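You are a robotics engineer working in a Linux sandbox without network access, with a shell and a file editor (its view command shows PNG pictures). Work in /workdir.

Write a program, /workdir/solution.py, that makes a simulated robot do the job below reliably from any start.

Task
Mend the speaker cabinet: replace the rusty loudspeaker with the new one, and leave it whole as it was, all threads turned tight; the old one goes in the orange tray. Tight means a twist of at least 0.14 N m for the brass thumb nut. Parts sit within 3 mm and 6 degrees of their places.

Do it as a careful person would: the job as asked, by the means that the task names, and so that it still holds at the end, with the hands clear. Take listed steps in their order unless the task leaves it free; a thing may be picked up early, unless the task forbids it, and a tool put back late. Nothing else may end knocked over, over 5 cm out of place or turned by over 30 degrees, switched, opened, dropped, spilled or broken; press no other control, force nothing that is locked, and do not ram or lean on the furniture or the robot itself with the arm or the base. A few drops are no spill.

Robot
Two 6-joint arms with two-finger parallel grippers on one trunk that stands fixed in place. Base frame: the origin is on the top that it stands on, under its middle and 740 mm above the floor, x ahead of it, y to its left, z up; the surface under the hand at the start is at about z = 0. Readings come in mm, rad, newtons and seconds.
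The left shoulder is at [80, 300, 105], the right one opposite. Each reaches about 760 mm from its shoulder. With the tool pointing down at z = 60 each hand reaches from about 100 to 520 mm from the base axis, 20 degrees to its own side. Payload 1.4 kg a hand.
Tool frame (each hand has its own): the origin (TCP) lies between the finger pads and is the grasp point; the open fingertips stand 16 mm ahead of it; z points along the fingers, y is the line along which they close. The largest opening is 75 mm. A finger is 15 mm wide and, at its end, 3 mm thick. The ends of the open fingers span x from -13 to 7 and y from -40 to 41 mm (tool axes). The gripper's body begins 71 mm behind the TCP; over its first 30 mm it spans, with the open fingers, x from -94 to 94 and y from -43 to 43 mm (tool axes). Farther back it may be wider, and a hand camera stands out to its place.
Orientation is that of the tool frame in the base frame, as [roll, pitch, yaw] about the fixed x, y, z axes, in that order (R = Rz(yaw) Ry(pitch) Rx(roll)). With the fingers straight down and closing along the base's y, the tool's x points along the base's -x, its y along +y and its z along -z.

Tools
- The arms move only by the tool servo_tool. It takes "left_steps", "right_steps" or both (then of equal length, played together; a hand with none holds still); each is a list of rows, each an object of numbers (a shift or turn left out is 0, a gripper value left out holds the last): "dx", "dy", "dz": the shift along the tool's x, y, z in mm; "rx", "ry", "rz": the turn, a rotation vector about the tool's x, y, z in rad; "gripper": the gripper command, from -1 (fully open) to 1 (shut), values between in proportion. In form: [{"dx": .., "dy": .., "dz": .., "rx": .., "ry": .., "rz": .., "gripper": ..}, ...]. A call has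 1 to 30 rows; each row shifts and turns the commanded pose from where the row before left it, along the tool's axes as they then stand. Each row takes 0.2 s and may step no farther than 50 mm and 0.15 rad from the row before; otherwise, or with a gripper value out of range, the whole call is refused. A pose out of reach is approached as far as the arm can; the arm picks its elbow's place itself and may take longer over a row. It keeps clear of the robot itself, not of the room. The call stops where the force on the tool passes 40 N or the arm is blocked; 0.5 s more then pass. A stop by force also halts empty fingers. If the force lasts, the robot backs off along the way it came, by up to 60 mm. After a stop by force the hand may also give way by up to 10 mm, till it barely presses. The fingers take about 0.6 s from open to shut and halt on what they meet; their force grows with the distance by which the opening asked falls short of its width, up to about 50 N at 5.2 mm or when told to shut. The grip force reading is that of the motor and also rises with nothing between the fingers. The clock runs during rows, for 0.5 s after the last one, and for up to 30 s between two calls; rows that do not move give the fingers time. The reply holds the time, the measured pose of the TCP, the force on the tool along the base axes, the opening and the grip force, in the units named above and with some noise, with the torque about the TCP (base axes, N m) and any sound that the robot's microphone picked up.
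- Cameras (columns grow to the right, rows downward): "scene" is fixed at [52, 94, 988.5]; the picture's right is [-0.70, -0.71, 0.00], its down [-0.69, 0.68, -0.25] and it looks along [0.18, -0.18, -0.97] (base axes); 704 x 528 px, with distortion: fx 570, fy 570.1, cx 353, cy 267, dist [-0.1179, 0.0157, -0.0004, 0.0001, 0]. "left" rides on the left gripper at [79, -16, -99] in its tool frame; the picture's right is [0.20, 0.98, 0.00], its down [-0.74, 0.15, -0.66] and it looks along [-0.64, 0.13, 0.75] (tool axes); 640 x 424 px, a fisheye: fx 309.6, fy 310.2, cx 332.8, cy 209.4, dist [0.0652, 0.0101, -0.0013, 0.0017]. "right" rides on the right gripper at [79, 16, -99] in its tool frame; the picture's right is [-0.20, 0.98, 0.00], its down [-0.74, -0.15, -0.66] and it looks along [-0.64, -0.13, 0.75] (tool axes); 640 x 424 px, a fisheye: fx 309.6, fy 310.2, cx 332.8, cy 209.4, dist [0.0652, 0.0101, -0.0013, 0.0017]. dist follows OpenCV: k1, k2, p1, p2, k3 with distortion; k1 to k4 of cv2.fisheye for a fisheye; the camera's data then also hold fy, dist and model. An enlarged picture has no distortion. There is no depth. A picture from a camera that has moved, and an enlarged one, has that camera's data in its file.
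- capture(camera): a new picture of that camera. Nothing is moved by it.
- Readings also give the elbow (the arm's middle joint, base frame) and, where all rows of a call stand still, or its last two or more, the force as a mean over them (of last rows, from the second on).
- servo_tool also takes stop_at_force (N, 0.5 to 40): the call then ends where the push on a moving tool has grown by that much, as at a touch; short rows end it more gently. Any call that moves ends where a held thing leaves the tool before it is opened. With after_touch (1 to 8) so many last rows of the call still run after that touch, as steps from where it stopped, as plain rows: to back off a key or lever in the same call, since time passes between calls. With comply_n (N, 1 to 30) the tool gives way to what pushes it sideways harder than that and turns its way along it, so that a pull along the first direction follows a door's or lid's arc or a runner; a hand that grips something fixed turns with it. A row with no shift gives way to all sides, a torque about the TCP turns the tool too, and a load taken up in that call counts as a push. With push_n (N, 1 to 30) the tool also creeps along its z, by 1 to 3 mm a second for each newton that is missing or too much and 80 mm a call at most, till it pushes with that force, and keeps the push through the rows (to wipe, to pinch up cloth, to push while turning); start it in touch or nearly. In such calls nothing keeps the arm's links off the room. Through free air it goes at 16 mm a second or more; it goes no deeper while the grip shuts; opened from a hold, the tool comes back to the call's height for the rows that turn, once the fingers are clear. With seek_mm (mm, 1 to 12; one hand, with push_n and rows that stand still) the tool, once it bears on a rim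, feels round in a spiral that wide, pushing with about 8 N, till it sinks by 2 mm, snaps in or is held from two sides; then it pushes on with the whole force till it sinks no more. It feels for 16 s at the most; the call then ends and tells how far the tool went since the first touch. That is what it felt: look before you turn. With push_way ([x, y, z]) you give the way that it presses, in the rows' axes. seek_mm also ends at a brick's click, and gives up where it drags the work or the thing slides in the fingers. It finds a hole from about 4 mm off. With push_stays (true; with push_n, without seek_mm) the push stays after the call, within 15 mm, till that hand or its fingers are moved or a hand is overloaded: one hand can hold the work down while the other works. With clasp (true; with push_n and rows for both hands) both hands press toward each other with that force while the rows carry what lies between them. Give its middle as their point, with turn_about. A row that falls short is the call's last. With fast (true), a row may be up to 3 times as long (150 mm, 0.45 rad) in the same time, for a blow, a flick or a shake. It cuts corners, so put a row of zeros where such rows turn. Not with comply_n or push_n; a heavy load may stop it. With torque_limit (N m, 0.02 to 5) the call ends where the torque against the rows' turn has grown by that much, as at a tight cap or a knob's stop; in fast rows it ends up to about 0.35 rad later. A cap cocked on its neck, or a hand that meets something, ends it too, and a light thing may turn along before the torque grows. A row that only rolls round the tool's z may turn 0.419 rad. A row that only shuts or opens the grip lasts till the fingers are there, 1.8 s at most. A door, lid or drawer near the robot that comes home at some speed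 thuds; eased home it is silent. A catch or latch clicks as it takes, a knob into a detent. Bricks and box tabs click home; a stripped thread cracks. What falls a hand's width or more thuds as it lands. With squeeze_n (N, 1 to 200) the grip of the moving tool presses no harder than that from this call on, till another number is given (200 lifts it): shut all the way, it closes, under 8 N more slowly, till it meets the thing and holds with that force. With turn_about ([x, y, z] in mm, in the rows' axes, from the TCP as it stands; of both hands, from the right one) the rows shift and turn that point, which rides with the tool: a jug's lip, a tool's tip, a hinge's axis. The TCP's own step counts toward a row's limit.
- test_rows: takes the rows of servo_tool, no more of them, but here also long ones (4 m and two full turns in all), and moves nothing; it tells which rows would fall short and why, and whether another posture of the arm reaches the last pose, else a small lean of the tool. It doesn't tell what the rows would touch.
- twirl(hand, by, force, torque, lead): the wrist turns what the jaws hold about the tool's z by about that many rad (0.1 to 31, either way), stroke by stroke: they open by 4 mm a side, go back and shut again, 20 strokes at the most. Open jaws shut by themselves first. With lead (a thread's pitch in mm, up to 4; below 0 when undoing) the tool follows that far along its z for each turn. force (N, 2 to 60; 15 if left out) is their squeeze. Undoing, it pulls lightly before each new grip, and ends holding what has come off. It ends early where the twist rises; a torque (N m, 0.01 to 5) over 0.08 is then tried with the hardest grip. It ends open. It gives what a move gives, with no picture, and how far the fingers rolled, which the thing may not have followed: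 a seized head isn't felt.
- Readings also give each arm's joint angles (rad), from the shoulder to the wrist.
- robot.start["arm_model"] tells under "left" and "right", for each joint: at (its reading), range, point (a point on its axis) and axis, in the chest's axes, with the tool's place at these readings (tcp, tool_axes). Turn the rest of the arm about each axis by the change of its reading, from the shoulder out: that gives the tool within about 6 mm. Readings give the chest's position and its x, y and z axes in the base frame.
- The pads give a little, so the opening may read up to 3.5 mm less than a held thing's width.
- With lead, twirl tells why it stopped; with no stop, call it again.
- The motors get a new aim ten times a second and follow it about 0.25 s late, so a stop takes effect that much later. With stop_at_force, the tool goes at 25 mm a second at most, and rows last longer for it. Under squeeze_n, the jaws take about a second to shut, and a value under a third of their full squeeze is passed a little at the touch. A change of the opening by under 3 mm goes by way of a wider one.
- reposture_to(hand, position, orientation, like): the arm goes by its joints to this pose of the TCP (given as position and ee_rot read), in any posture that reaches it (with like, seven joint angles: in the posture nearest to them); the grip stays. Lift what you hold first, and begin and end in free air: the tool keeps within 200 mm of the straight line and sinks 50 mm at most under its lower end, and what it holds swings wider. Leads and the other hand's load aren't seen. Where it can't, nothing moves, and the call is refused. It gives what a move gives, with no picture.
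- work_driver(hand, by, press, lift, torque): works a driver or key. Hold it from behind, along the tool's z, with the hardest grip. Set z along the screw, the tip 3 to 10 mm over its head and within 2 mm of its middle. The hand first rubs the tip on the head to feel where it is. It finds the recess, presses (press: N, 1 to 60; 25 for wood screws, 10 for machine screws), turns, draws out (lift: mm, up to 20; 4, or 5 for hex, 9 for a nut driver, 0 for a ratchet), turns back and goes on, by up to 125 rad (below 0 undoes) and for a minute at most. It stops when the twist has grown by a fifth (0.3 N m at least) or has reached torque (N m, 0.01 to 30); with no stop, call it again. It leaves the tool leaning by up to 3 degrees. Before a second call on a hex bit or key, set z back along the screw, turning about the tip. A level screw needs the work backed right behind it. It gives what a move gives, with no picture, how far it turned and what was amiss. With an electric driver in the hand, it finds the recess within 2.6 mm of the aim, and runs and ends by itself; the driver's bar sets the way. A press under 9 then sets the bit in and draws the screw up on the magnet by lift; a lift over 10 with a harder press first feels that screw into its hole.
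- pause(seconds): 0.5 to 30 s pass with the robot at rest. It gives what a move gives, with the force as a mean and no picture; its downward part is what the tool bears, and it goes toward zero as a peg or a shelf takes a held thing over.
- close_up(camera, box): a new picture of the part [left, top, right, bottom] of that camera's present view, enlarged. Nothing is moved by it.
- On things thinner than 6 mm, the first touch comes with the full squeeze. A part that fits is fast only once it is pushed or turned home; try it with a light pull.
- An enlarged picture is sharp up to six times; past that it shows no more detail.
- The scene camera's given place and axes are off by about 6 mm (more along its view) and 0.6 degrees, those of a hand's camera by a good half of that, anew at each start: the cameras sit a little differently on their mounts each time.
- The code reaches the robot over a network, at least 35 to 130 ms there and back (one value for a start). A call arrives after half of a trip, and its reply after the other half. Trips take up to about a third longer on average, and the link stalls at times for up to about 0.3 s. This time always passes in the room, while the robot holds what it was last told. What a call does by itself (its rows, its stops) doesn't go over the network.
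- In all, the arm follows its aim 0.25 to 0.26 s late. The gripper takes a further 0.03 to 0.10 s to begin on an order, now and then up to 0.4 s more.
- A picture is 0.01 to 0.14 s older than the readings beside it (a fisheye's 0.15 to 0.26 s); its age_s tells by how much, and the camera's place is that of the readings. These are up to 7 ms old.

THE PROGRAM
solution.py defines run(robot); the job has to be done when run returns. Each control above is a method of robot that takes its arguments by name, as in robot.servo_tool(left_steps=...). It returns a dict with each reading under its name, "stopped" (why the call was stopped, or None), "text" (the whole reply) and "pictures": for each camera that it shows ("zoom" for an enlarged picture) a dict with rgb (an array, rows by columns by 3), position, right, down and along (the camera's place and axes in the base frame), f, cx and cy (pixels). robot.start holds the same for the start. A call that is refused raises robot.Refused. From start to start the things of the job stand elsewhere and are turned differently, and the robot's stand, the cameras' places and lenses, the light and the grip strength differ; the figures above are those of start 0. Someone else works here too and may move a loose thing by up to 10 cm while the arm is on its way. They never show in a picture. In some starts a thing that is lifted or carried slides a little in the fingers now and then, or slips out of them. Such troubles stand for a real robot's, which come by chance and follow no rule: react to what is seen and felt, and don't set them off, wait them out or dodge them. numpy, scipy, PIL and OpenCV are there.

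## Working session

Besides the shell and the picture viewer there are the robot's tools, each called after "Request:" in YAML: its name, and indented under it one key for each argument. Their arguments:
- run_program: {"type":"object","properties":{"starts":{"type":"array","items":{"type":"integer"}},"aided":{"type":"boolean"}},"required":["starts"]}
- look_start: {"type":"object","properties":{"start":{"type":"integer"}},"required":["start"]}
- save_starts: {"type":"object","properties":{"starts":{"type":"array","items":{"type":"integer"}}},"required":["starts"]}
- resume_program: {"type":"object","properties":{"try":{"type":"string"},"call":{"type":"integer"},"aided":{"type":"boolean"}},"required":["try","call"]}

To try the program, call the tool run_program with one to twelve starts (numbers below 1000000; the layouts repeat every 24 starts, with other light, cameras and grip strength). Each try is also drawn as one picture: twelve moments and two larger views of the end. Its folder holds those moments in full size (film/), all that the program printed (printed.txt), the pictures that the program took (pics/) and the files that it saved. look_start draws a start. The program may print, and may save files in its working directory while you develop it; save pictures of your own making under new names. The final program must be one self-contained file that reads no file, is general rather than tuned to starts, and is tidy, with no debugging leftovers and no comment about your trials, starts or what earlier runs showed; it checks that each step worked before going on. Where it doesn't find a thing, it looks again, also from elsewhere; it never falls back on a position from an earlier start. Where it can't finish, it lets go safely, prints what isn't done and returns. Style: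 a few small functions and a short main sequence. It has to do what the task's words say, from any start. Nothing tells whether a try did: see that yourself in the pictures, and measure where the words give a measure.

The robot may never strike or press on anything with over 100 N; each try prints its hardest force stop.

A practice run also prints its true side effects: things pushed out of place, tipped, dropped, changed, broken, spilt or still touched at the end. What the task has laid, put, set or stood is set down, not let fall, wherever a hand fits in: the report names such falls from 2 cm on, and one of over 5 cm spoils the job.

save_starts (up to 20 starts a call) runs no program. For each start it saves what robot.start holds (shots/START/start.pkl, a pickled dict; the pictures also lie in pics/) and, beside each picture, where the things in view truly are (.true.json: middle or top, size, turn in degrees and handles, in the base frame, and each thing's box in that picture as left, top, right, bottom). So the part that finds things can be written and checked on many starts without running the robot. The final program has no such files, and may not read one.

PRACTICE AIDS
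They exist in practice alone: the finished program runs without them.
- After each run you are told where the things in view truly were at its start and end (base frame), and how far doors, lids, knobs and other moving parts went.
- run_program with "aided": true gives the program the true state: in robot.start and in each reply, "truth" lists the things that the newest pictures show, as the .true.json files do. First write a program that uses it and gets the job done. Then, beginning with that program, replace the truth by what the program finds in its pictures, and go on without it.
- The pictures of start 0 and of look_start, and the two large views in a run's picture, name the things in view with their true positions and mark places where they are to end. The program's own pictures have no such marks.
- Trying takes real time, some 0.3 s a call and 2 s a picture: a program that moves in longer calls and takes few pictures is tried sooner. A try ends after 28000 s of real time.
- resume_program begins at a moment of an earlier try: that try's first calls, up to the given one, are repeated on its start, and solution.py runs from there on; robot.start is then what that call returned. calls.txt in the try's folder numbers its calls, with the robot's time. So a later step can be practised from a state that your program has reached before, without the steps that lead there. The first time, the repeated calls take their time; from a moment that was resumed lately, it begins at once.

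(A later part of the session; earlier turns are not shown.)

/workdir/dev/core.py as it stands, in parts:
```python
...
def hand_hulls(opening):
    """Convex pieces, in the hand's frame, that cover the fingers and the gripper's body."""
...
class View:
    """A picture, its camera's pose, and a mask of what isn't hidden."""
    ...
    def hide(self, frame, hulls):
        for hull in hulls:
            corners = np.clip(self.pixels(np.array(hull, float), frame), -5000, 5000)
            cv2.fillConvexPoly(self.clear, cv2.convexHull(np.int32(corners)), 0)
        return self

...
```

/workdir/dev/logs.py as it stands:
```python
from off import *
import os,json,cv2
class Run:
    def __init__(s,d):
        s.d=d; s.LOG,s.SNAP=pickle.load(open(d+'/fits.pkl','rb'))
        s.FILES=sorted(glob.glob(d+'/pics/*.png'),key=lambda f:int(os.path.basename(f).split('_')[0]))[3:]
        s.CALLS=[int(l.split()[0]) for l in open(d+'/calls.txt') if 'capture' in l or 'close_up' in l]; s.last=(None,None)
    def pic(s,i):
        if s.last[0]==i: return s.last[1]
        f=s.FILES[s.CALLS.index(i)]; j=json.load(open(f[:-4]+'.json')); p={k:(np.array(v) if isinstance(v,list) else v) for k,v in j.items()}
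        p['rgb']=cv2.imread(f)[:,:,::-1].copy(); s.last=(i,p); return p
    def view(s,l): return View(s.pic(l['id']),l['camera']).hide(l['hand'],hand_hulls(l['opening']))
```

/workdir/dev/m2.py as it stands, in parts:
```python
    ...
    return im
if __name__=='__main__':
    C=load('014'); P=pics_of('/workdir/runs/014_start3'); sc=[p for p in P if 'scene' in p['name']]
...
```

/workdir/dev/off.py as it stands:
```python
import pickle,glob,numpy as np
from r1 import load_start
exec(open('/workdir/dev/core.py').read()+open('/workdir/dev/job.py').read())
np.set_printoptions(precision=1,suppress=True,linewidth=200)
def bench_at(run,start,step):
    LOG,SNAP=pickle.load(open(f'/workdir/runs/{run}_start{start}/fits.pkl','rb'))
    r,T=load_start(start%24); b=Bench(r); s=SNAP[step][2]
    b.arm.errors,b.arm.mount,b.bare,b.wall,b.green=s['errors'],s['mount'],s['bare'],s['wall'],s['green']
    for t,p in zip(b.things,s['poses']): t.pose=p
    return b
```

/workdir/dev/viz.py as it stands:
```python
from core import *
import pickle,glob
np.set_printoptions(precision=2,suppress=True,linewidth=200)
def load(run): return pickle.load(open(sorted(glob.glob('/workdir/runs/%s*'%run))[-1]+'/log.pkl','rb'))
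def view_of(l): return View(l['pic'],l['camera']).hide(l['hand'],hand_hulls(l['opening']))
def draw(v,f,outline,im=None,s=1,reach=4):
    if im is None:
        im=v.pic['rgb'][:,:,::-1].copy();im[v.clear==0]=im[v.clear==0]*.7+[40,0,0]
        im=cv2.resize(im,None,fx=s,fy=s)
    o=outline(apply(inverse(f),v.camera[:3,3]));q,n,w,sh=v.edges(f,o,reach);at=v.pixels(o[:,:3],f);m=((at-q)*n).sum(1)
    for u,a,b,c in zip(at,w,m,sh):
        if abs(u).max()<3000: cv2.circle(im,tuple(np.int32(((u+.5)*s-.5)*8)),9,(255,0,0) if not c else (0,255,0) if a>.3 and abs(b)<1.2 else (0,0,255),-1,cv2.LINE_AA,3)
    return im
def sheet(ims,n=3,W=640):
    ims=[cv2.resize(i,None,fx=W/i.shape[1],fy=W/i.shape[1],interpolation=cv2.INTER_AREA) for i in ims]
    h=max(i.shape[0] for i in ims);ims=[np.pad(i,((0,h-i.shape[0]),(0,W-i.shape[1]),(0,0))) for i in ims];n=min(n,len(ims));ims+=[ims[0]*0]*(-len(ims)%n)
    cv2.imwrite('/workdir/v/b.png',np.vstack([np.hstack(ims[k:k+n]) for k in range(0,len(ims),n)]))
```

Request:
run_program:
  starts: [0,1,2,5,7,10,12,14,17,18,21,22]
  aided: true

```text
start 0: the program ran to its end; ended at 274 s after 196 calls; force stops 0; side effects: none; picture: runs/025_start0/film.png
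truly, at the start (base frame, mm): speaker cabinet middle [289.0, -101.0, 36.0], turned -78.0 degrees; new loudspeaker middle [229.0, -344.0, 19.0], turned 179.0 degrees; clamp bar middle [289.0, -101.0, 53.0], turned -78.0 degrees; brass thumb nut middle [277.0, -42.0, 64.0], turned -78.0 degrees; brass thumb nut middle [301.0, -160.0, 64.0], turned -78.0 degrees; rusty loudspeaker middle [289.0, -101.0, 30.0], turned -78.0 degrees; orange tray top [285.0, 97.0, 4.0], turned -90.0 degrees; purple coil middle [412.0, 300.0, 36.0], turned -80.0 degrees; fuse plug middle [348.0, 300.0, 23.0], turned -90.0 degrees; green coil middle [476.0, 300.0, 36.0], turned -65.0 degrees; black fluted knob middle [412.0, 230.0, 30.0], turned -90.0 degrees; voltage plug middle [348.0, 230.0, 23.0], turned -90.0 degrees; coil block middle [350.0, 265.0, 10.0], turned -90.0 degrees; yellow coil middle [476.0, 230.0, 36.0], turned -110.0 degrees; dial bulb middle [284.0, 300.0, 27.0], turned -90.0 degrees; dial bulb middle [284.0, 230.0, 27.0], turned -90.0 degrees
truly, at the end (base frame, mm): speaker cabinet middle [289.0, -101.0, 36.0], turned -78.0 degrees; new loudspeaker middle [229.0, -344.0, 19.0], turned 179.0 degrees; clamp bar middle [289.0, -101.0, 53.0], turned -78.0 degrees; brass thumb nut middle [219.0, -37.0, 18.0], turned -79.0 degrees; brass thumb nut middle [301.0, -160.0, 64.0], turned -78.0 degrees; rusty loudspeaker middle [289.0, -101.0, 30.0], turned -78.0 degrees; orange tray top [285.0, 97.0, 4.0], turned -90.0 degrees; purple coil middle [412.0, 300.0, 36.0], turned -80.0 degrees; fuse plug middle [348.0, 300.0, 23.0], turned -90.0 degrees; green coil middle [476.0, 300.0, 36.0], turned -65.0 degrees; black fluted knob middle [412.0, 230.0, 30.0], turned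 -90.0 degrees; voltage plug middle [348.0, 230.0, 23.0], turned -90.0 degrees; coil block middle [350.0, 265.0, 10.0], turned -90.0 degrees; yellow coil middle [476.0, 230.0, 36.0], turned -110.0 degrees; dial bulb middle [284.0, 300.0, 27.0], turned -90.0 degrees; dial bulb middle [284.0, 230.0, 27.0], turned -90.0 degrees
Traceback (most recent call last):
  File "solution.py", line 1215, in run
    believed = thing.pose; arm.grip(75); bench.travel(hanging((150, -420, 170), -0.9, 0.1)); spy.capture(camera='scene')
                                         ~~~~~~~~~~~~^^^^^^^^^^^^^^^^^^^^^^^^^^^^^^^^^^^^^^
  File "solution.py", line 1109, in g
    try: r = f(*a, **k)
             ~^^^^^^^^^
  File "solution.py", line 717, in travel
    raise Upset("the arm was stopped on its way")
<run_path>.Upset: the arm was stopped on its way

start 1: the program ran to its end; ended at 601 s after 441 calls; force stops 0; side effects: ls speaker worn was dropped, not set down; picture: runs/025_start1/film.png
truly, at the start (base frame, mm): speaker cabinet middle [323.0, -352.0, 36.0], turned -87.0 degrees; new loudspeaker middle [402.0, -574.0, 19.0], turned 57.0 degrees; clamp bar middle [323.0, -352.0, 53.0], turned -87.0 degrees; brass thumb nut middle [320.0, -292.0, 64.0], turned -87.0 degrees; brass thumb nut middle [326.0, -412.0, 64.0], turned -87.0 degrees; rusty loudspeaker middle [323.0, -352.0, 30.0], turned -87.0 degrees; orange tray top [285.0, -153.0, 4.0], turned -90.0 degrees; valve radio chassis middle [300.0, 270.0, 44.0], turned -90.0 degrees; valve chassis leaflet middle [634.0, 270.0, 133.0], turned -90.0 degrees; purple coil middle [412.0, 50.0, 36.0], turned -80.0 degrees; fuse plug middle [348.0, 50.0, 23.0], turned -90.0 degrees; green coil middle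 [476.0, 50.0, 36.0], turned -65.0 degrees; dial bulb middle [284.0, 50.0, 27.0], turned -90.0 degrees; coil block middle [350.0, 15.0, 10.0], turned -90.0 degrees; brown fluted knob middle [220.0, 50.0, 30.0], turned -90.0 degrees; black fluted knob middle [412.0, -20.0, 30.0], turned -90.0 degrees
truly, at the end (base frame, mm): speaker cabinet middle [325.0, -351.0, 36.0], turned -89.0 degrees; new loudspeaker middle [368.0, -409.0, 69.0], turned 0.0 degrees; clamp bar middle [216.0, -405.0, 5.0], turned -89.0 degrees; brass thumb nut middle [271.0, -366.0, 21.0], turned 71.0 degrees; brass thumb nut middle [297.0, -426.0, 18.0], turned -101.0 degrees; rusty loudspeaker middle [285.0, -161.0, 23.0], turned -45.0 degrees; orange tray top [285.0, -153.0, 4.0], turned -90.0 degrees; valve radio chassis middle [300.0, 270.0, 44.0], turned -90.0 degrees; loudspeaker leaflet middle [603.0, -410.0, 133.0], turned -86.0 degrees; valve chassis leaflet middle [634.0, 270.0, 133.0], turned -90.0 degrees; purple coil middle [412.0, 50.0, 36.0], turned -80.0 degrees; fuse plug middle [348.0, 50.0, 23.0], turned -90.0 degrees; orange tray middle [285.0, -153.0, 13.0], turned -90.0 degrees; green coil middle [476.0, 50.0, 36.0], turned -65.0 degrees; dial bulb middle [284.0, 50.0, 27.0], turned -90.0 degrees; coil block middle [350.0, 15.0, 10.0], turned -90.0 degrees

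start 2: the program ran to its end; ended at 682 s after 517 calls; force stops 24, the hardest at 70 N; side effects: none; picture: runs/025_start2/film.png
truly, at the start (base frame, mm): speaker cabinet middle [234.0, -351.0, 36.0], turned -97.0 degrees; new loudspeaker middle [207.0, -583.0, 19.0], turned -92.0 degrees; clamp bar middle [234.0, -351.0, 53.0], turned -97.0 degrees; brass thumb nut middle [241.0, -292.0, 64.0], turned -97.0 degrees; brass thumb nut middle [227.0, -411.0, 64.0], turned -97.0 degrees; rusty loudspeaker middle [234.0, -351.0, 30.0], turned -97.0 degrees; orange tray top [235.0, -153.0, 4.0], turned -90.0 degrees; loudspeaker leaflet middle [535.0, -303.0, 133.0], turned -89.0 degrees; valve radio chassis middle [250.0, 270.0, 44.0], turned -90.0 degrees; valve chassis leaflet middle [584.0, 270.0, 133.0], turned -90.0 degrees; orange tray middle [235.0, -153.0, 13.0], turned -90.0 degrees; green coil middle [426.0, 50.0, 36.0], turned -65.0 degrees; purple coil middle [362.0, 50.0, 36.0], turned -80.0 degrees; fuse plug middle [298.0, 50.0, 23.0], turned -90.0 degrees; yellow coil middle [426.0, -20.0, 36.0], turned -110.0 degrees; black fluted knob middle [362.0, -20.0, 30.0], turned -90.0 degrees
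truly, at the end (base frame, mm): speaker cabinet middle [233.0, -348.0, 36.0], turned -96.0 degrees; new loudspeaker middle [256.0, -477.0, 41.0], turned -129.0 degrees; clamp bar middle [233.0, -347.0, 54.0], turned -96.0 degrees; brass thumb nut middle [358.0, -338.0, 7.0], turned 100.0 degrees; brass thumb nut middle [227.0, -407.0, 69.0], turned 79.0 degrees; rusty loudspeaker middle [234.0, -348.0, 30.0], turned -96.0 degrees; orange tray top [235.0, -153.0, 4.0], turned -90.0 degrees; valve radio chassis middle [250.0, 270.0, 44.0], turned -90.0 degrees; valve chassis leaflet middle [584.0, 270.0, 133.0], turned -90.0 degrees; loudspeaker leaflet middle [535.0, -303.0, 133.0], turned -89.0 degrees; green coil middle [426.0, 50.0, 36.0], turned -65.0 degrees; purple coil middle [362.0, 50.0, 36.0], turned -80.0 degrees; fuse plug middle [298.0, 50.0, 23.0], turned -90.0 degrees; orange tray middle [235.0, -153.0, 13.0], turned -90.0 degrees; dial bulb middle [234.0, 50.0, 27.0], turned -90.0 degrees; coil block middle [300.0, 15.0, 10.0], turned -90.0 degrees

start 5: the program ran to its end; ended at 644 s after 456 calls; force stops 0; side effects: none; picture: runs/025_start5/film.png
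truly, at the start (base frame, mm): speaker cabinet middle [364.0, -401.0, 36.0], turned -77.0 degrees; new loudspeaker middle [145.0, -564.0, 19.0], turned 173.0 degrees; clamp bar middle [364.0, -401.0, 53.0], turned -77.0 degrees; brass thumb nut middle [350.0, -342.0, 64.0], turned -77.0 degrees; brass thumb nut middle [378.0, -459.0, 64.0], turned -77.0 degrees; rusty loudspeaker middle [364.0, -401.0, 30.0], turned -77.0 degrees; orange tray top [235.0, -153.0, 4.0], turned -90.0 degrees; valve radio chassis middle [250.0, 270.0, 44.0], turned -90.0 degrees; valve chassis leaflet middle [584.0, 270.0, 133.0], turned -90.0 degrees; loudspeaker leaflet middle [584.0, -340.0, 133.0], turned -90.0 degrees; orange tray middle [235.0, -153.0, 13.0], turned -90.0 degrees; green coil middle [426.0, 50.0, 36.0], turned -65.0 degrees; purple coil middle [362.0, 50.0, 36.0], turned -80.0 degrees; fuse plug middle [298.0, 50.0, 23.0], turned -90.0 degrees; yellow coil middle [426.0, -20.0, 36.0], turned -110.0 degrees; black fluted knob middle [362.0, -20.0, 30.0], turned -90.0 degrees
truly, at the end (base frame, mm): speaker cabinet middle [364.0, -400.0, 36.0], turned -77.0 degrees; new loudspeaker middle [414.0, -431.0, 39.0], turned 20.0 degrees; clamp bar middle [241.0, -369.0, 5.0], turned -77.0 degrees; brass thumb nut middle [319.0, -359.0, 22.0], turned 47.0 degrees; brass thumb nut middle [203.0, -471.0, 7.0], turned 140.0 degrees; rusty loudspeaker middle [328.0, -237.0, 32.0], turned -64.0 degrees; orange tray top [233.0, -151.0, 4.0], turned -90.0 degrees; loudspeaker leaflet middle [584.0, -340.0, 133.0], turned -90.0 degrees; valve radio chassis middle [250.0, 270.0, 44.0], turned -90.0 degrees; valve chassis leaflet middle [584.0, 270.0, 133.0], turned -90.0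 degrees; green coil middle [426.0, 50.0, 36.0], turned -65.0 degrees; purple coil middle [362.0, 50.0, 36.0], turned -80.0 degrees; fuse plug middle [298.0, 50.0, 23.0], turned -90.0 degrees; dial bulb middle [234.0, 50.0, 27.0], turned -90.0 degrees; coil block middle [300.0, 15.0, 10.0], turned -90.0 degrees; yellow coil middle [426.0, -20.0, 36.0], turned -110.0 degrees

start 7: the program ran to its end; ended at 596 s after 439 calls; force stops 0; side effects: ls speaker worn was dropped, not set down; picture: runs/025_start7/film.png
truly, at the start (base frame, mm): speaker cabinet middle [253.0, -363.0, 36.0], turned -77.0 degrees; new loudspeaker middle [193.0, -569.0, 19.0], turned -61.0 degrees; clamp bar middle [253.0, -363.0, 53.0], turned -77.0 degrees; brass thumb nut middle [239.0, -304.0, 64.0], turned -77.0 degrees; brass thumb nut middle [266.0, -421.0, 64.0], turned -77.0 degrees; rusty loudspeaker middle [253.0, -363.0, 30.0], turned -77.0 degrees; orange tray top [235.0, -153.0, 4.0], turned -90.0 degrees; loudspeaker leaflet middle [539.0, -408.0, 133.0], turned -97.0 degrees; valve radio chassis middle [250.0, 270.0, 44.0], turned -90.0 degrees; valve chassis leaflet middle [584.0, 270.0, 133.0], turned -90.0 degrees; orange tray middle [235.0, -153.0, 13.0], turned -90.0 degrees; green coil middle [426.0, 50.0, 36.0], turned -65.0 degrees; purple coil middle [362.0, 50.0, 36.0], turned -80.0 degrees; fuse plug middle [298.0, 50.0, 23.0], turned -90.0 degrees; yellow coil middle [426.0, -20.0, 36.0], turned -110.0 degrees; black fluted knob middle [362.0, -20.0, 30.0], turned -90.0 degrees
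truly, at the end (base frame, mm): speaker cabinet middle [259.0, -355.0, 36.0], turned -82.0 degrees; new loudspeaker middle [241.0, -343.0, 31.0], turned 86.0 degrees; clamp bar middle [354.0, -344.0, 5.0], turned -75.0 degrees; brass thumb nut middle [304.0, -299.0, 18.0], turned 108.0 degrees; brass thumb nut middle [316.0, -382.0, 18.0], turned 54.0 degrees; rusty loudspeaker middle [237.0, -152.0, 23.0], turned -45.0 degrees; orange tray top [235.0, -153.0, 4.0], turned -90.0 degrees; valve radio chassis middle [250.0, 270.0, 44.0], turned -90.0 degrees; valve chassis leaflet middle [584.0, 270.0, 133.0], turned -90.0 degrees; orange tray middle [235.0, -153.0, 13.0], turned -90.0 degrees; green coil middle [426.0, 50.0, 36.0], turned -65.0 degrees; purple coil middle [362.0, 50.0, 36.0], turned -80.0 degrees; loudspeaker leaflet middle [539.0, -408.0, 133.0], turned -97.0 degrees; voltage plug middle [298.0, -20.0, 23.0], turned -90.0 degrees; black fluted knob middle [362.0, -20.0, 30.0], turned -90.0 degrees; dial bulb middle [234.0, -20.0, 27.0], turned -90.0 degrees

start 10: the program ran to its end; ended at 646 s after 475 calls; force stops 0; side effects: none; picture: runs/025_start10/film.png
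truly, at the start (base frame, mm): speaker cabinet middle [320.0, -362.0, 36.0], turned -91.0 degrees; new loudspeaker middle [220.0, -574.0, 19.0], turned 45.0 degrees; clamp bar middle [320.0, -362.0, 53.0], turned -91.0 degrees; brass thumb nut middle [322.0, -302.0, 64.0], turned -91.0 degrees; brass thumb nut middle [319.0, -422.0, 64.0], turned -91.0 degrees; rusty loudspeaker middle [320.0, -362.0, 30.0], turned -91.0 degrees; orange tray top [285.0, -153.0, 4.0], turned -90.0 degrees; valve radio chassis middle [300.0, 270.0, 44.0], turned -90.0 degrees; loudspeaker leaflet middle [575.0, -406.0, 133.0], turned -99.0 degrees; orange tray middle [285.0, -153.0, 13.0], turned -90.0 degrees; valve chassis leaflet middle [634.0, 270.0, 133.0], turned -90.0 degrees; purple coil middle [412.0, 50.0, 36.0], turned -80.0 degrees; fuse plug middle [348.0, 50.0, 23.0], turned -90.0 degrees; green coil middle [476.0, 50.0, 36.0], turned -65.0 degrees; dial bulb middle [284.0, 50.0, 27.0], turned -90.0 degrees; black fluted knob middle [412.0, -20.0, 30.0], turned -90.0 degrees
truly, at the end (base frame, mm): speaker cabinet middle [321.0, -361.0, 36.0], turned -92.0 degrees; new loudspeaker middle [282.0, -409.0, 57.0], turned 83.0 degrees; clamp bar middle [204.0, -413.0, 5.0], turned -73.0 degrees; brass thumb nut middle [273.0, -322.0, 18.0], turned 157.0 degrees; brass thumb nut middle [250.0, -423.0, 39.0], turned 27.0 degrees; rusty loudspeaker middle [304.0, -337.0, 56.0], turned -64.0 degrees; orange tray top [285.0, -153.0, 4.0], turned -90.0 degrees; valve radio chassis middle [300.0, 270.0, 44.0], turned -90.0 degrees; valve chassis leaflet middle [634.0, 270.0, 133.0], turned -90.0 degrees; orange tray middle [285.0, -153.0, 13.0], turned -90.0 degrees; loudspeaker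 leaflet middle [575.0, -406.0, 133.0], turned -99.0 degrees; purple coil middle [412.0, 50.0, 36.0], turned -80.0 degrees; fuse plug middle [348.0, 50.0, 23.0], turned -90.0 degrees; green coil middle [476.0, 50.0, 36.0], turned -65.0 degrees; dial bulb middle [284.0, 50.0, 27.0], turned -90.0 degrees; coil block middle [350.0, 15.0, 10.0], turned -90.0 degrees

start 12: the program ran to its end; ended at 591 s after 453 calls; force stops 0; side effects: none; picture: runs/025_start12/film.png
truly, at the start (base frame, mm): speaker cabinet middle [280.0, -359.0, 36.0], turned -91.0 degrees; new loudspeaker middle [281.0, -553.0, 19.0], turned 26.0 degrees; clamp bar middle [280.0, -359.0, 53.0], turned -91.0 degrees; brass thumb nut middle [281.0, -299.0, 64.0], turned -91.0 degrees; brass thumb nut middle [279.0, -419.0, 64.0], turned -91.0 degrees; rusty loudspeaker middle [280.0, -359.0, 30.0], turned -91.0 degrees; orange tray top [285.0, -153.0, 4.0], turned -90.0 degrees; valve radio chassis middle [300.0, 270.0, 44.0], turned -90.0 degrees; loudspeaker leaflet middle [494.0, -452.0, 133.0], turned -96.0 degrees; orange tray middle [285.0, -153.0, 13.0], turned -90.0 degrees; valve chassis leaflet middle [634.0, 270.0, 133.0], turned -90.0 degrees; purple coil middle [412.0, 50.0, 36.0], turned -80.0 degrees; fuse plug middle [348.0, 50.0, 23.0], turned -90.0 degrees; green coil middle [476.0, 50.0, 36.0], turned -65.0 degrees; dial bulb middle [284.0, 50.0, 27.0], turned -90.0 degrees; black fluted knob middle [412.0, -20.0, 30.0], turned -90.0 degrees
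truly, at the end (base frame, mm): speaker cabinet middle [280.0, -359.0, 36.0], turned -91.0 degrees; new loudspeaker middle [288.0, -374.0, 82.0], turned 29.0 degrees; clamp bar middle [225.0, -418.0, 31.0], turned -91.0 degrees; brass thumb nut middle [219.0, -389.0, 39.0], turned 80.0 degrees; brass thumb nut middle [225.0, -437.0, 45.0], turned -111.0 degrees; rusty loudspeaker middle [286.0, -352.0, 35.0], turned -87.0 degrees; orange tray top [285.0, -153.0, 4.0], turned -90.0 degrees; valve radio chassis middle [300.0, 270.0, 44.0], turned -90.0 degrees; loudspeaker leaflet middle [494.0, -452.0, 133.0], turned -96.0 degrees; orange tray middle [285.0, -153.0, 13.0], turned -90.0 degrees; valve chassis leaflet middle [634.0, 270.0, 133.0], turned -90.0 degrees; purple coil middle [412.0, 50.0, 36.0], turned -80.0 degrees; fuse plug middle [348.0, 50.0, 23.0], turned -90.0 degrees; green coil middle [476.0, 50.0, 36.0], turned -65.0 degrees; dial bulb middle [284.0, 50.0, 27.0], turned -90.0 degrees; voltage plug middle [348.0, -20.0, 23.0], turned -90.0 degrees

start 14: the program ran to its end; ended at 232 s after 166 calls; force stops 0; side effects: none; picture: runs/025_start14/film.png
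truly, at the start (base frame, mm): speaker cabinet middle [242.0, -102.0, 36.0], turned -86.0 degrees; new loudspeaker middle [276.0, -350.0, 19.0], turned 91.0 degrees; clamp bar middle [242.0, -102.0, 53.0], turned -86.0 degrees; brass thumb nut middle [237.0, -42.0, 64.0], turned -86.0 degrees; brass thumb nut middle [246.0, -162.0, 64.0], turned -86.0 degrees; rusty loudspeaker middle [242.0, -102.0, 30.0], turned -86.0 degrees; orange tray top [285.0, 97.0, 4.0], turned -90.0 degrees; purple coil middle [412.0, 300.0, 36.0], turned -80.0 degrees; fuse plug middle [348.0, 300.0, 23.0], turned -90.0 degrees; green coil middle [476.0, 300.0, 36.0], turned -65.0 degrees; black fluted knob middle [412.0, 230.0, 30.0], turned -90.0 degrees; voltage plug middle [348.0, 230.0, 23.0], turned -90.0 degrees; yellow coil middle [476.0, 230.0, 36.0], turned -110.0 degrees; coil block middle [350.0, 265.0, 10.0], turned -90.0 degrees; dial bulb middle [284.0, 300.0, 27.0], turned -90.0 degrees; dial bulb middle [284.0, 230.0, 27.0], turned -90.0 degrees
truly, at the end (base frame, mm): speaker cabinet middle [242.0, -102.0, 36.0], turned -86.0 degrees; new loudspeaker middle [276.0, -350.0, 19.0], turned 91.0 degrees; clamp bar middle [242.0, -102.0, 53.0], turned -86.0 degrees; brass thumb nut middle [191.0, -56.0, 18.0], turned 97.0 degrees; brass thumb nut middle [246.0, -161.0, 64.0], turned -86.0 degrees; rusty loudspeaker middle [242.0, -102.0, 30.0], turned -86.0 degrees; orange tray top [285.0, 97.0, 4.0], turned -90.0 degrees; purple coil middle [412.0, 300.0, 36.0], turned -80.0 degrees; fuse plug middle [348.0, 300.0, 23.0], turned -90.0 degrees; green coil middle [476.0, 300.0, 36.0], turned -65.0 degrees; black fluted knob middle [412.0, 230.0, 30.0], turned -90.0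 degrees; voltage plug middle [348.0, 230.0, 23.0], turned -90.0 degrees; yellow coil middle [476.0, 230.0, 36.0], turned -110.0 degrees; coil block middle [350.0, 265.0, 10.0], turned -90.0 degrees; dial bulb middle [284.0, 300.0, 27.0], turned -90.0 degrees; dial bulb middle [284.0, 230.0, 27.0], turned -90.0 degrees
Traceback (most recent call last):
  File "solution.py", line 1215, in run
    believed = thing.pose; arm.grip(75); bench.travel(hanging((150, -420, 170), -0.9, 0.1)); spy.capture(camera='scene')
                                         ~~~~~~~~~~~~^^^^^^^^^^^^^^^^^^^^^^^^^^^^^^^^^^^^^^
  File "solution.py", line 1109, in g
    try: r = f(*a, **k)
             ~^^^^^^^^^
  File "solution.py", line 717, in travel
    raise Upset("the arm was stopped on its way")
<run_path>.Upset: the arm was stopped on its way

start 17: the program ran to its end; ended at 599 s after 465 calls; force stops 0; side effects: none; picture: runs/025_start17/film.png
truly, at the start (base frame, mm): speaker cabinet middle [315.0, -316.0, 36.0], turned -83.0 degrees; new loudspeaker middle [234.0, -508.0, 19.0], turned -116.0 degrees; clamp bar middle [315.0, -316.0, 53.0], turned -83.0 degrees; brass thumb nut middle [307.0, -257.0, 64.0], turned -83.0 degrees; brass thumb nut middle [323.0, -376.0, 64.0], turned -83.0 degrees; rusty loudspeaker middle [315.0, -316.0, 30.0], turned -83.0 degrees; orange tray top [235.0, -103.0, 4.0], turned -90.0 degrees; loudspeaker leaflet middle [531.0, -363.0, 133.0], turned -93.0 degrees; valve radio chassis middle [250.0, 320.0, 44.0], turned -90.0 degrees; valve chassis leaflet middle [584.0, 320.0, 133.0], turned -90.0 degrees; green coil middle [426.0, 100.0, 36.0], turned -65.0 degrees; purple coil middle [362.0, 100.0, 36.0],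 turned -80.0 degrees; fuse plug middle [298.0, 100.0, 23.0], turned -90.0 degrees; dial bulb middle [234.0, 100.0, 27.0], turned -90.0 degrees; coil block middle [300.0, 65.0, 10.0], turned -90.0 degrees; yellow coil middle [426.0, 30.0, 36.0], turned -110.0 degrees
truly, at the end (base frame, mm): speaker cabinet middle [319.0, -314.0, 36.0], turned -85.0 degrees; new loudspeaker middle [321.0, -334.0, 78.0], turned -141.0 degrees; clamp bar middle [273.0, -400.0, 34.0], turned -92.0 degrees; brass thumb nut middle [237.0, -383.0, 7.0], turned 65.0 degrees; brass thumb nut middle [346.0, -439.0, 7.0], turned 77.0 degrees; rusty loudspeaker middle [320.0, -314.0, 30.0], turned -84.0 degrees; orange tray top [235.0, -103.0, 4.0], turned -90.0 degrees; valve radio chassis middle [250.0, 320.0, 44.0], turned -90.0 degrees; loudspeaker leaflet middle [531.0, -363.0, 133.0], turned -93.0 degrees; valve chassis leaflet middle [584.0, 320.0, 133.0], turned -90.0 degrees; green coil middle [426.0, 100.0, 36.0], turned -65.0 degrees; purple coil middle [362.0, 100.0, 36.0], turned -80.0 degrees; fuse plug middle [298.0, 100.0, 23.0], turned -90.0 degrees; orange tray middle [235.0, -103.0, 13.0], turned -90.0 degrees; dial bulb middle [234.0, 100.0, 27.0], turned -90.0 degrees; coil block middle [300.0, 65.0, 10.0], turned -90.0 degrees

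start 18: the program ran to its end; ended at 604 s after 450 calls; force stops 0; side effects: none; picture: runs/025_start18/film.png
truly, at the start (base frame, mm): speaker cabinet middle [346.0, -202.0, 36.0], turned -102.0 degrees; new loudspeaker middle [201.0, -398.0, 19.0], turned 67.0 degrees; clamp bar middle [346.0, -202.0, 53.0], turned -102.0 degrees; brass thumb nut middle [359.0, -143.0, 64.0], turned -102.0 degrees; brass thumb nut middle [334.0, -261.0, 64.0], turned -102.0 degrees; rusty loudspeaker middle [346.0, -202.0, 30.0], turned -102.0 degrees; orange tray top [285.0, -3.0, 4.0], turned -90.0 degrees; purple coil middle [412.0, 200.0, 36.0], turned -80.0 degrees; fuse plug middle [348.0, 200.0, 23.0], turned -90.0 degrees; green coil middle [476.0, 200.0, 36.0], turned -65.0 degrees; valve radio chassis middle [300.0, 420.0, 44.0], turned -90.0 degrees; dial bulb middle [284.0, 200.0, 27.0], turned -90.0 degrees; coil block middle [350.0, 165.0, 10.0], turned -90.0 degrees; black fluted knob middle [412.0, 130.0, 30.0], turned -90.0 degrees; voltage plug middle [348.0, 130.0, 23.0], turned -90.0 degrees; yellow coil middle [476.0, 130.0, 36.0], turned -110.0 degrees
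truly, at the end (base frame, mm): speaker cabinet middle [347.0, -202.0, 36.0], turned -102.0 degrees; new loudspeaker middle [322.0, -300.0, 60.0], turned 135.0 degrees; clamp bar middle [383.0, -359.0, 5.0], turned -154.0 degrees; brass thumb nut middle [219.0, -167.0, 7.0], turned -17.0 degrees; brass thumb nut middle [322.0, -353.0, 11.0], turned -13.0 degrees; rusty loudspeaker middle [350.0, -184.0, 57.0], turned -97.0 degrees; orange tray top [285.0, -3.0, 4.0], turned -90.0 degrees; purple coil middle [412.0, 200.0, 36.0], turned -80.0 degrees; fuse plug middle [348.0, 200.0, 23.0], turned -90.0 degrees; green coil middle [476.0, 200.0, 36.0], turned -65.0 degrees; valve radio chassis middle [300.0, 420.0, 44.0], turned -90.0 degrees; dial bulb middle [284.0, 200.0, 27.0], turned -90.0 degrees; coil block middle [350.0, 165.0, 10.0], turned -90.0 degrees; black fluted knob middle [412.0, 130.0, 30.0], turned -90.0 degrees; voltage plug middle [348.0, 130.0, 23.0], turned -90.0 degrees; yellow coil middle [476.0, 130.0, 36.0], turned -110.0 degrees

start 21: the program ran to its end; ended at 223 s after 172 calls; force stops 0; side effects: none; picture: runs/025_start21/film.png
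truly, at the start (base frame, mm): speaker cabinet middle [303.0, -98.0, 36.0], turned -86.0 degrees; new loudspeaker middle [373.0, -330.0, 19.0], turned -129.0 degrees; clamp bar middle [303.0, -98.0, 53.0], turned -86.0 degrees; brass thumb nut middle [299.0, -38.0, 64.0], turned -86.0 degrees; brass thumb nut middle [307.0, -158.0, 64.0], turned -86.0 degrees; rusty loudspeaker middle [303.0, -98.0, 30.0], turned -86.0 degrees; orange tray top [285.0, 97.0, 4.0], turned -90.0 degrees; purple coil middle [412.0, 300.0, 36.0], turned -80.0 degrees; fuse plug middle [348.0, 300.0, 23.0], turned -90.0 degrees; green coil middle [476.0, 300.0, 36.0], turned -65.0 degrees; black fluted knob middle [412.0, 230.0, 30.0], turned -90.0 degrees; voltage plug middle [348.0, 230.0, 23.0], turned -90.0 degrees; yellow coil middle [476.0, 230.0, 36.0], turned -110.0 degrees; coil block middle [350.0, 265.0, 10.0], turned -90.0 degrees; dial bulb middle [284.0, 300.0, 27.0], turned -90.0 degrees; dial bulb middle [284.0, 230.0, 27.0], turned -90.0 degrees
truly, at the end (base frame, mm): speaker cabinet middle [303.0, -98.0, 36.0], turned -86.0 degrees; new loudspeaker middle [373.0, -330.0, 19.0], turned -129.0 degrees; clamp bar middle [303.0, -98.0, 53.0], turned -86.0 degrees; brass thumb nut middle [208.0, -92.0, 7.0], turned 146.0 degrees; brass thumb nut middle [307.0, -158.0, 64.0], turned -86.0 degrees; rusty loudspeaker middle [303.0, -98.0, 30.0], turned -86.0 degrees; orange tray top [285.0, 97.0, 4.0], turned -90.0 degrees; purple coil middle [412.0, 300.0, 36.0], turned -80.0 degrees; fuse plug middle [348.0, 300.0, 23.0], turned -90.0 degrees; green coil middle [476.0, 300.0, 36.0], turned -65.0 degrees; black fluted knob middle [412.0, 230.0, 30.0], turned -90.0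 degrees; voltage plug middle [348.0, 230.0, 23.0], turned -90.0 degrees; yellow coil middle [476.0, 230.0, 36.0], turned -110.0 degrees; coil block middle [350.0, 265.0, 10.0], turned -90.0 degrees; dial bulb middle [284.0, 300.0, 27.0], turned -90.0 degrees; dial bulb middle [284.0, 230.0, 27.0], turned -90.0 degrees
Traceback (most recent call last):
  File "solution.py", line 1215, in run
    believed = thing.pose; arm.grip(75); bench.travel(hanging((150, -420, 170), -0.9, 0.1)); spy.capture(camera='scene')
                                         ~~~~~~~~~~~~^^^^^^^^^^^^^^^^^^^^^^^^^^^^^^^^^^^^^^
  File "solution.py", line 1109, in g
    try: r = f(*a, **k)
             ~^^^^^^^^^
  File "solution.py", line 717, in travel
    raise Upset("the arm was stopped on its way")
<run_path>.Upset: the arm was stopped on its way

start 22: the program ran to its end; ended at 640 s after 452 calls; force stops 0; side effects: ls speaker worn was dropped, not set down; picture: runs/025_start22/film.png
truly, at the start (base frame, mm): speaker cabinet middle [265.0, -356.0, 36.0], turned -103.0 degrees; new loudspeaker middle [176.0, -551.0, 19.0], turned -16.0 degrees; clamp bar middle [265.0, -356.0, 53.0], turned -103.0 degrees; brass thumb nut middle [278.0, -297.0, 64.0], turned -103.0 degrees; brass thumb nut middle [251.0, -414.0, 64.0], turned -103.0 degrees; rusty loudspeaker middle [265.0, -356.0, 30.0], turned -103.0 degrees; orange tray top [285.0, -103.0, 4.0], turned -90.0 degrees; valve radio chassis middle [300.0, 320.0, 44.0], turned -90.0 degrees; loudspeaker leaflet middle [532.0, -248.0, 133.0], turned -97.0 degrees; purple coil middle [412.0, 100.0, 36.0], turned -80.0 degrees; fuse plug middle [348.0, 100.0, 23.0], turned -90.0 degrees; green coil middle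 [476.0, 100.0, 36.0], turned -65.0 degrees; valve chassis leaflet middle [634.0, 320.0, 133.0], turned -90.0 degrees; dial bulb middle [284.0, 100.0, 27.0], turned -90.0 degrees; orange tray middle [285.0, -103.0, 13.0], turned -90.0 degrees; coil block middle [350.0, 65.0, 10.0], turned -90.0 degrees
truly, at the end (base frame, mm): speaker cabinet middle [265.0, -355.0, 36.0], turned -103.0 degrees; new loudspeaker middle [246.0, -454.0, 60.0], turned -31.0 degrees; clamp bar middle [102.0, -392.0, 5.0], turned 154.0 degrees; brass thumb nut middle [325.0, -244.0, 7.0], turned 160.0 degrees; brass thumb nut middle [40.0, -338.0, 7.0], turned -2.0 degrees; rusty loudspeaker middle [273.0, -352.0, 35.0], turned -27.0 degrees; orange tray top [285.0, -103.0, 4.0], turned -90.0 degrees; valve radio chassis middle [300.0, 320.0, 44.0], turned -90.0 degrees; purple coil middle [412.0, 100.0, 36.0], turned -80.0 degrees; fuse plug middle [348.0, 100.0, 23.0], turned -90.0 degrees; green coil middle [476.0, 100.0, 36.0], turned -65.0 degrees; valve chassis leaflet middle [634.0, 320.0, 133.0], turned -90.0 degrees; dial bulb middle [284.0, 100.0, 27.0], turned -90.0 degrees; loudspeaker leaflet middle [532.0, -248.0, 133.0], turned -97.0 degrees; coil block middle [350.0, 65.0, 10.0], turned -90.0 degrees; brown fluted knob middle [220.0, 100.0, 30.0], turned -90.0 degrees
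```

```bash
cd /workdir; grep -h "FELL\|DROP\|upset\|still held" runs/025_*/trace.txt | cut -c12-190 | grep -v DROP | grep -v "slipped out"; grep "\* " runs/025_start0/trace.txt | cut -c1-300 | head -3
```

```text
  FELL thumb nut [279.0, -364.0, 24.0] in cabinet frame [ 17.15 -48.41  23.73] tilt 20 z [12.0, 35.0] believed [ 202.27 -399.33]
  FELL thumb nut [297.0, -426.0, 18.0] in cabinet frame [ 78.72 -31.8   17.51] tilt 0 z [11.0, 24.0] believed [ 203.74 -397.1 ]
  FELL clamp bar [216.0, -405.0, 5.0] in cabinet frame [  57.08 -113.1     4.41] tilt 0 z [0.0, 9.0] believed [ 205.68 -400.63]
  FELL rusty loudspeaker [285.0, -161.0, 23.0] in cabinet frame [-186.5   -38.31   22.33] tilt 0 z [4.0, 42.0] believed [ 285.31 -147.71]
  FELL new loudspeaker [368.0, -409.0, 69.0] in cabinet frame [63.22 39.64 67.87] tilt 26 z [28.0, 110.0] believed [ 326.62 -348.21]
  FELL thumb nut [273.0, -329.0, 18.0] in cabinet frame [-30.57 -49.6   18.01] tilt 8 z [10.0, 27.0] believed [ 195.29 -411.35]
  FELL thumb nut [250.0, -423.0, 39.0] in cabinet frame [ 63.41 -70.21  38.25] tilt 0 z [32.0, 45.0] believed [ 194.85 -411.89]
  FELL clamp bar [204.0, -413.0, 5.0] in cabinet frame [  54.55 -116.08    4.58] tilt 0 z [0.0, 9.0] believed [ 191.06 -414.9 ]
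  FELL rusty loudspeaker [305.0, -337.0, 57.0] in cabinet frame [-23.76 -17.43  56.03] tilt 44 z [0.0, 113.0] believed [ 283.34 -152.89]
  upset the new loudspeaker has moved
  FELL new loudspeaker [282.0, -409.0, 57.0] in cabinet frame [ 48.74 -38.82  55.99] tilt 44 z [9.0, 104.0] believed [ 320.55 -359.16]
  FELL thumb nut [273.0, -333.0, 65.0] in cabinet frame [-24.85  -7.66  64.97] tilt 0 z [58.0, 71.0] believed [ 148.16 -452.5 ]
  FELL thumb nut [280.0, -418.0, 72.0] in cabinet frame [60.14  2.8  71.48] tilt 21 z [62.0, 82.0] believed [ 151.91 -450.52]
  FELL clamp bar [225.0, -418.0, 31.0] in cabinet frame [ 62.04 -51.8   30.68] tilt 8 z [17.0, 46.0] believed [ 152.01 -451.75]
  FELL rusty loudspeaker [286.0, -352.0, 35.0] in cabinet frame [-6.48  6.53 34.21] tilt 6 z [9.0, 60.0] believed [ 284.84 -150.06]
  FELL new loudspeaker [288.0, -374.0, 82.0] in cabinet frame [15.37  9.31 81.24] tilt 11 z [51.0, 113.0] believed [ 278.   -358.53]
  FELL thumb nut [237.0, -383.0, 7.0] in cabinet frame [ 64.91 -87.11   7.81] tilt 180 z [0.0, 13.0] believed [ 199.23 -407.78]
  FELL thumb nut [346.0, -439.0, 7.0] in cabinet frame [126.68  15.61   6.59] tilt 0 z [0.0, 13.0] believed [ 345.58 -472.94]
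  FELL clamp bar [259.0, -406.0, 37.0] in cabinet frame [ 87.35 -66.98  36.05] tilt 0 z [32.0, 41.0] believed [ 152.25 -452.71]
  FELL rusty loudspeaker [320.0, -314.0, 30.0] in cabinet frame [ 0.22  0.22 29.23] tilt 0 z [11.0, 49.0] believed [ 236.77 -100.36]
  FELL new loudspeaker [321.0, -334.0, 78.0] in cabinet frame [20.13 -0.34 77.28] tilt 13 z [45.0, 111.0] believed [ 320.11 -312.43]
  FELL thumb nut [219.0, -167.0, 7.0] in cabinet frame [ -11.16 -131.5     5.7 ] tilt 180 z [0.0, 13.0] believed [ 223.33 -180.09]
  FELL thumb nut [322.0, -353.0, 11.0] in cabinet frame [150.49   5.24  11.19] tilt 90 z [-4.0, 26.0] believed [ 323.56 -355.33]
  FELL clamp bar [383.0, -359.0, 5.0] in cabinet frame [145.24  64.78   4.06] tilt 0 z [0.0, 9.0] believed [ 376.93 -392.15]
  FELL rusty loudspeaker [350.0, -184.0, 57.0] in cabinet frame [-20.54  -0.4   55.93] tilt 44 z [8.0, 105.0] believed [281.74  -4.97]
  FELL new loudspeaker [322.0, -300.0, 60.0] in cabinet frame [98.7  -5.36 58.58] tilt 38 z [5.0, 115.0] believed [ 343.94 -202.15]
  FELL thumb nut [358.0, -338.0, 7.0] in cabinet frame [-23.63 123.05   7.04] tilt 0 z [0.0, 13.0] believed [ 374.19 -350.06]
  FELL thumb nut [227.0, -407.0, 69.0] in cabinet frame [59.4  -0.17 68.72] tilt 0 z [63.0, 76.0] believed [ 370.85 -397.16]
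  FELL clamp bar [234.0, -348.0, 54.0] in cabinet frame [ 0.82  0.79 53.91] tilt 0 z [49.0, 58.0] believed [ 364.67 -469.47]
  upset the hand doesn't get to the rusty loudspeaker
  upset the hand doesn't get to the rusty loudspeaker
  upset the hand doesn't get to the rusty loudspeaker
  FELL rusty loudspeaker [234.0, -348.0, 30.0] in cabinet frame [-0.27  0.02 29.73] tilt 0 z [11.0, 49.0] believed [ 232.45 -348.05]
  FELL new loudspeaker [256.0, -477.0, 41.0] in cabinet frame [125.57  35.8   41.12] tilt 33 z [-9.0, 91.0] believed [ 232.95 -347.56]
  FELL thumb nut [325.0, -244.0, 7.0] in cabinet frame [-124.05   32.93    6.9 ] tilt 0 z [0.0, 13.0] believed [ 343.79 -215.74]
  FELL thumb nut [254.0, -414.0, 73.0] in cabinet frame [56.77  1.02 73.09] tilt 32 z [60.0, 86.0] believed [ 382.68 -227.02]
  FELL clamp bar [238.0, -406.0, 35.0] in cabinet frame [ 53.63 -17.07  34.93] tilt 86 z [16.0, 54.0] believed [  93.65 -516.14]
  FELL rusty loudspeaker [273.0, -352.0, 35.0] in cabinet frame [-7.36  5.7  34.46] tilt 6 z [9.0, 61.0] believed [ 284.49 -103.71]
  FELL new loudspeaker [246.0, -454.0, 60.0] in cabinet frame [98.07  1.28 59.39] tilt 38 z [8.0, 112.0] believed [ 264.25 -358.65]
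  FELL thumb nut [329.0, -368.0, 23.0] in cabinet frame [-37.82 -26.88  22.55] tilt 8 z [15.0, 32.0] believed [ 242.48 -427.19]
  FELL thumb nut [203.0, -471.0, 7.0] in cabinet frame [  32.93 -172.36    5.74] tilt 180 z [0.0, 13.0] believed [ 242.74 -422.86]
  FELL clamp bar [241.0, -369.0, 5.0] in cabinet frame [ -56.82 -113.4     4.6 ] tilt 0 z [0.0, 9.0] believed [ 229.26 -365.92]
  FELL rusty loudspeaker [328.0, -237.0, 32.0] in cabinet frame [-166.24    1.72   31.21] tilt 18 z [-3.0, 67.0] believed [ 231.67 -150.59]
  FELL new loudspeaker [414.0, -431.0, 39.0] in cabinet frame [42.19 41.63 37.87] tilt 126 z [-23.0, 101.0] believed [ 361.9  -396.94]
  FELL thumb nut [304.0, -298.0, 18.0] in cabinet frame [-50.32  52.23  18.16] tilt 0 z [11.0, 24.0] believed [ 383.33 -327.84]
  FELL thumb nut [298.0, -374.0, 26.0] in cabinet frame [22.16 35.79 25.64] tilt 72 z [13.0, 39.0] believed [ 383.73 -325.84]
  FELL clamp bar [354.0, -344.0, 5.0] in cabinet frame [ 1.06 95.47  4.85] tilt 0 z [0.0, 9.0] believed [ 392.2  -329.18]
  FELL rusty loudspeaker [237.0, -152.0, 23.0] in cabinet frame [-205.47    6.37   22.17] tilt 0 z [4.0, 42.0] believed [ 231.3  -151.67]
  FELL new loudspeaker [241.0, -343.0, 31.0] in cabinet frame [-15.73 -15.85  30.25] tilt 177 z [10.0, 53.0] believed [ 257.35 -356.22]
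 268.0  196   * ['the right forearm leant on something, up to 42 N', 'hardest press of base, trunk or arm so far: 42 N', 'stopped in row 27 (right hand): the arm was blocked (forearm on something outside); the commanded pose is now the measured one'] [2.9, 4.2, 0.3]
```

```bash
cd /workdir/dev; cat > dr.py <<'E'
from logs import *
from viz import sheet, draw
def drops():
    out=[]
    for d in sorted(glob.glob('/workdir/runs/025_start*'),key=lambda d:int(d.split('start')[-1])):
        R=Run(d)
        for k,D in enumerate(pickle.load(open(d+'/drops.pkl','rb'))): D['run']=R; D['start']=int(d.split('start')[-1]); D['name']='%d.%d'%(D['start'],k); out.append(D)
    return out
def view_d(D,k):
    i,cam,hand=D['shots'][k]; return View(D['run'].pic(i),cam).hide(hand,hand_hulls(75))
def zoom_d(D):
    return next(view_d(D,k) for k in range(len(D['shots'])) if D['run'].pic(D['shots'][k][0]).get('model')!='fisheye')
if __name__=='__main__':
    import sys
    ims=[]
    for D in drops():
        if str(D['index']) in sys.argv[1]:
            im=zoom_d(D).pic['rgb'][:,:,::-1].copy(); im=cv2.resize(im,(480,480)); cv2.putText(im,'%s t%d'%(D['name'],D['truth']['tilt']),(5,22),0,.8,(255,255,0),2); ims.append(im)
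    sheet(ims,6,320)
E
python3 dr.py 56; cp ../v/b.png ../v/c.png; python3 dr.py 234
```

```text
(no output)
```

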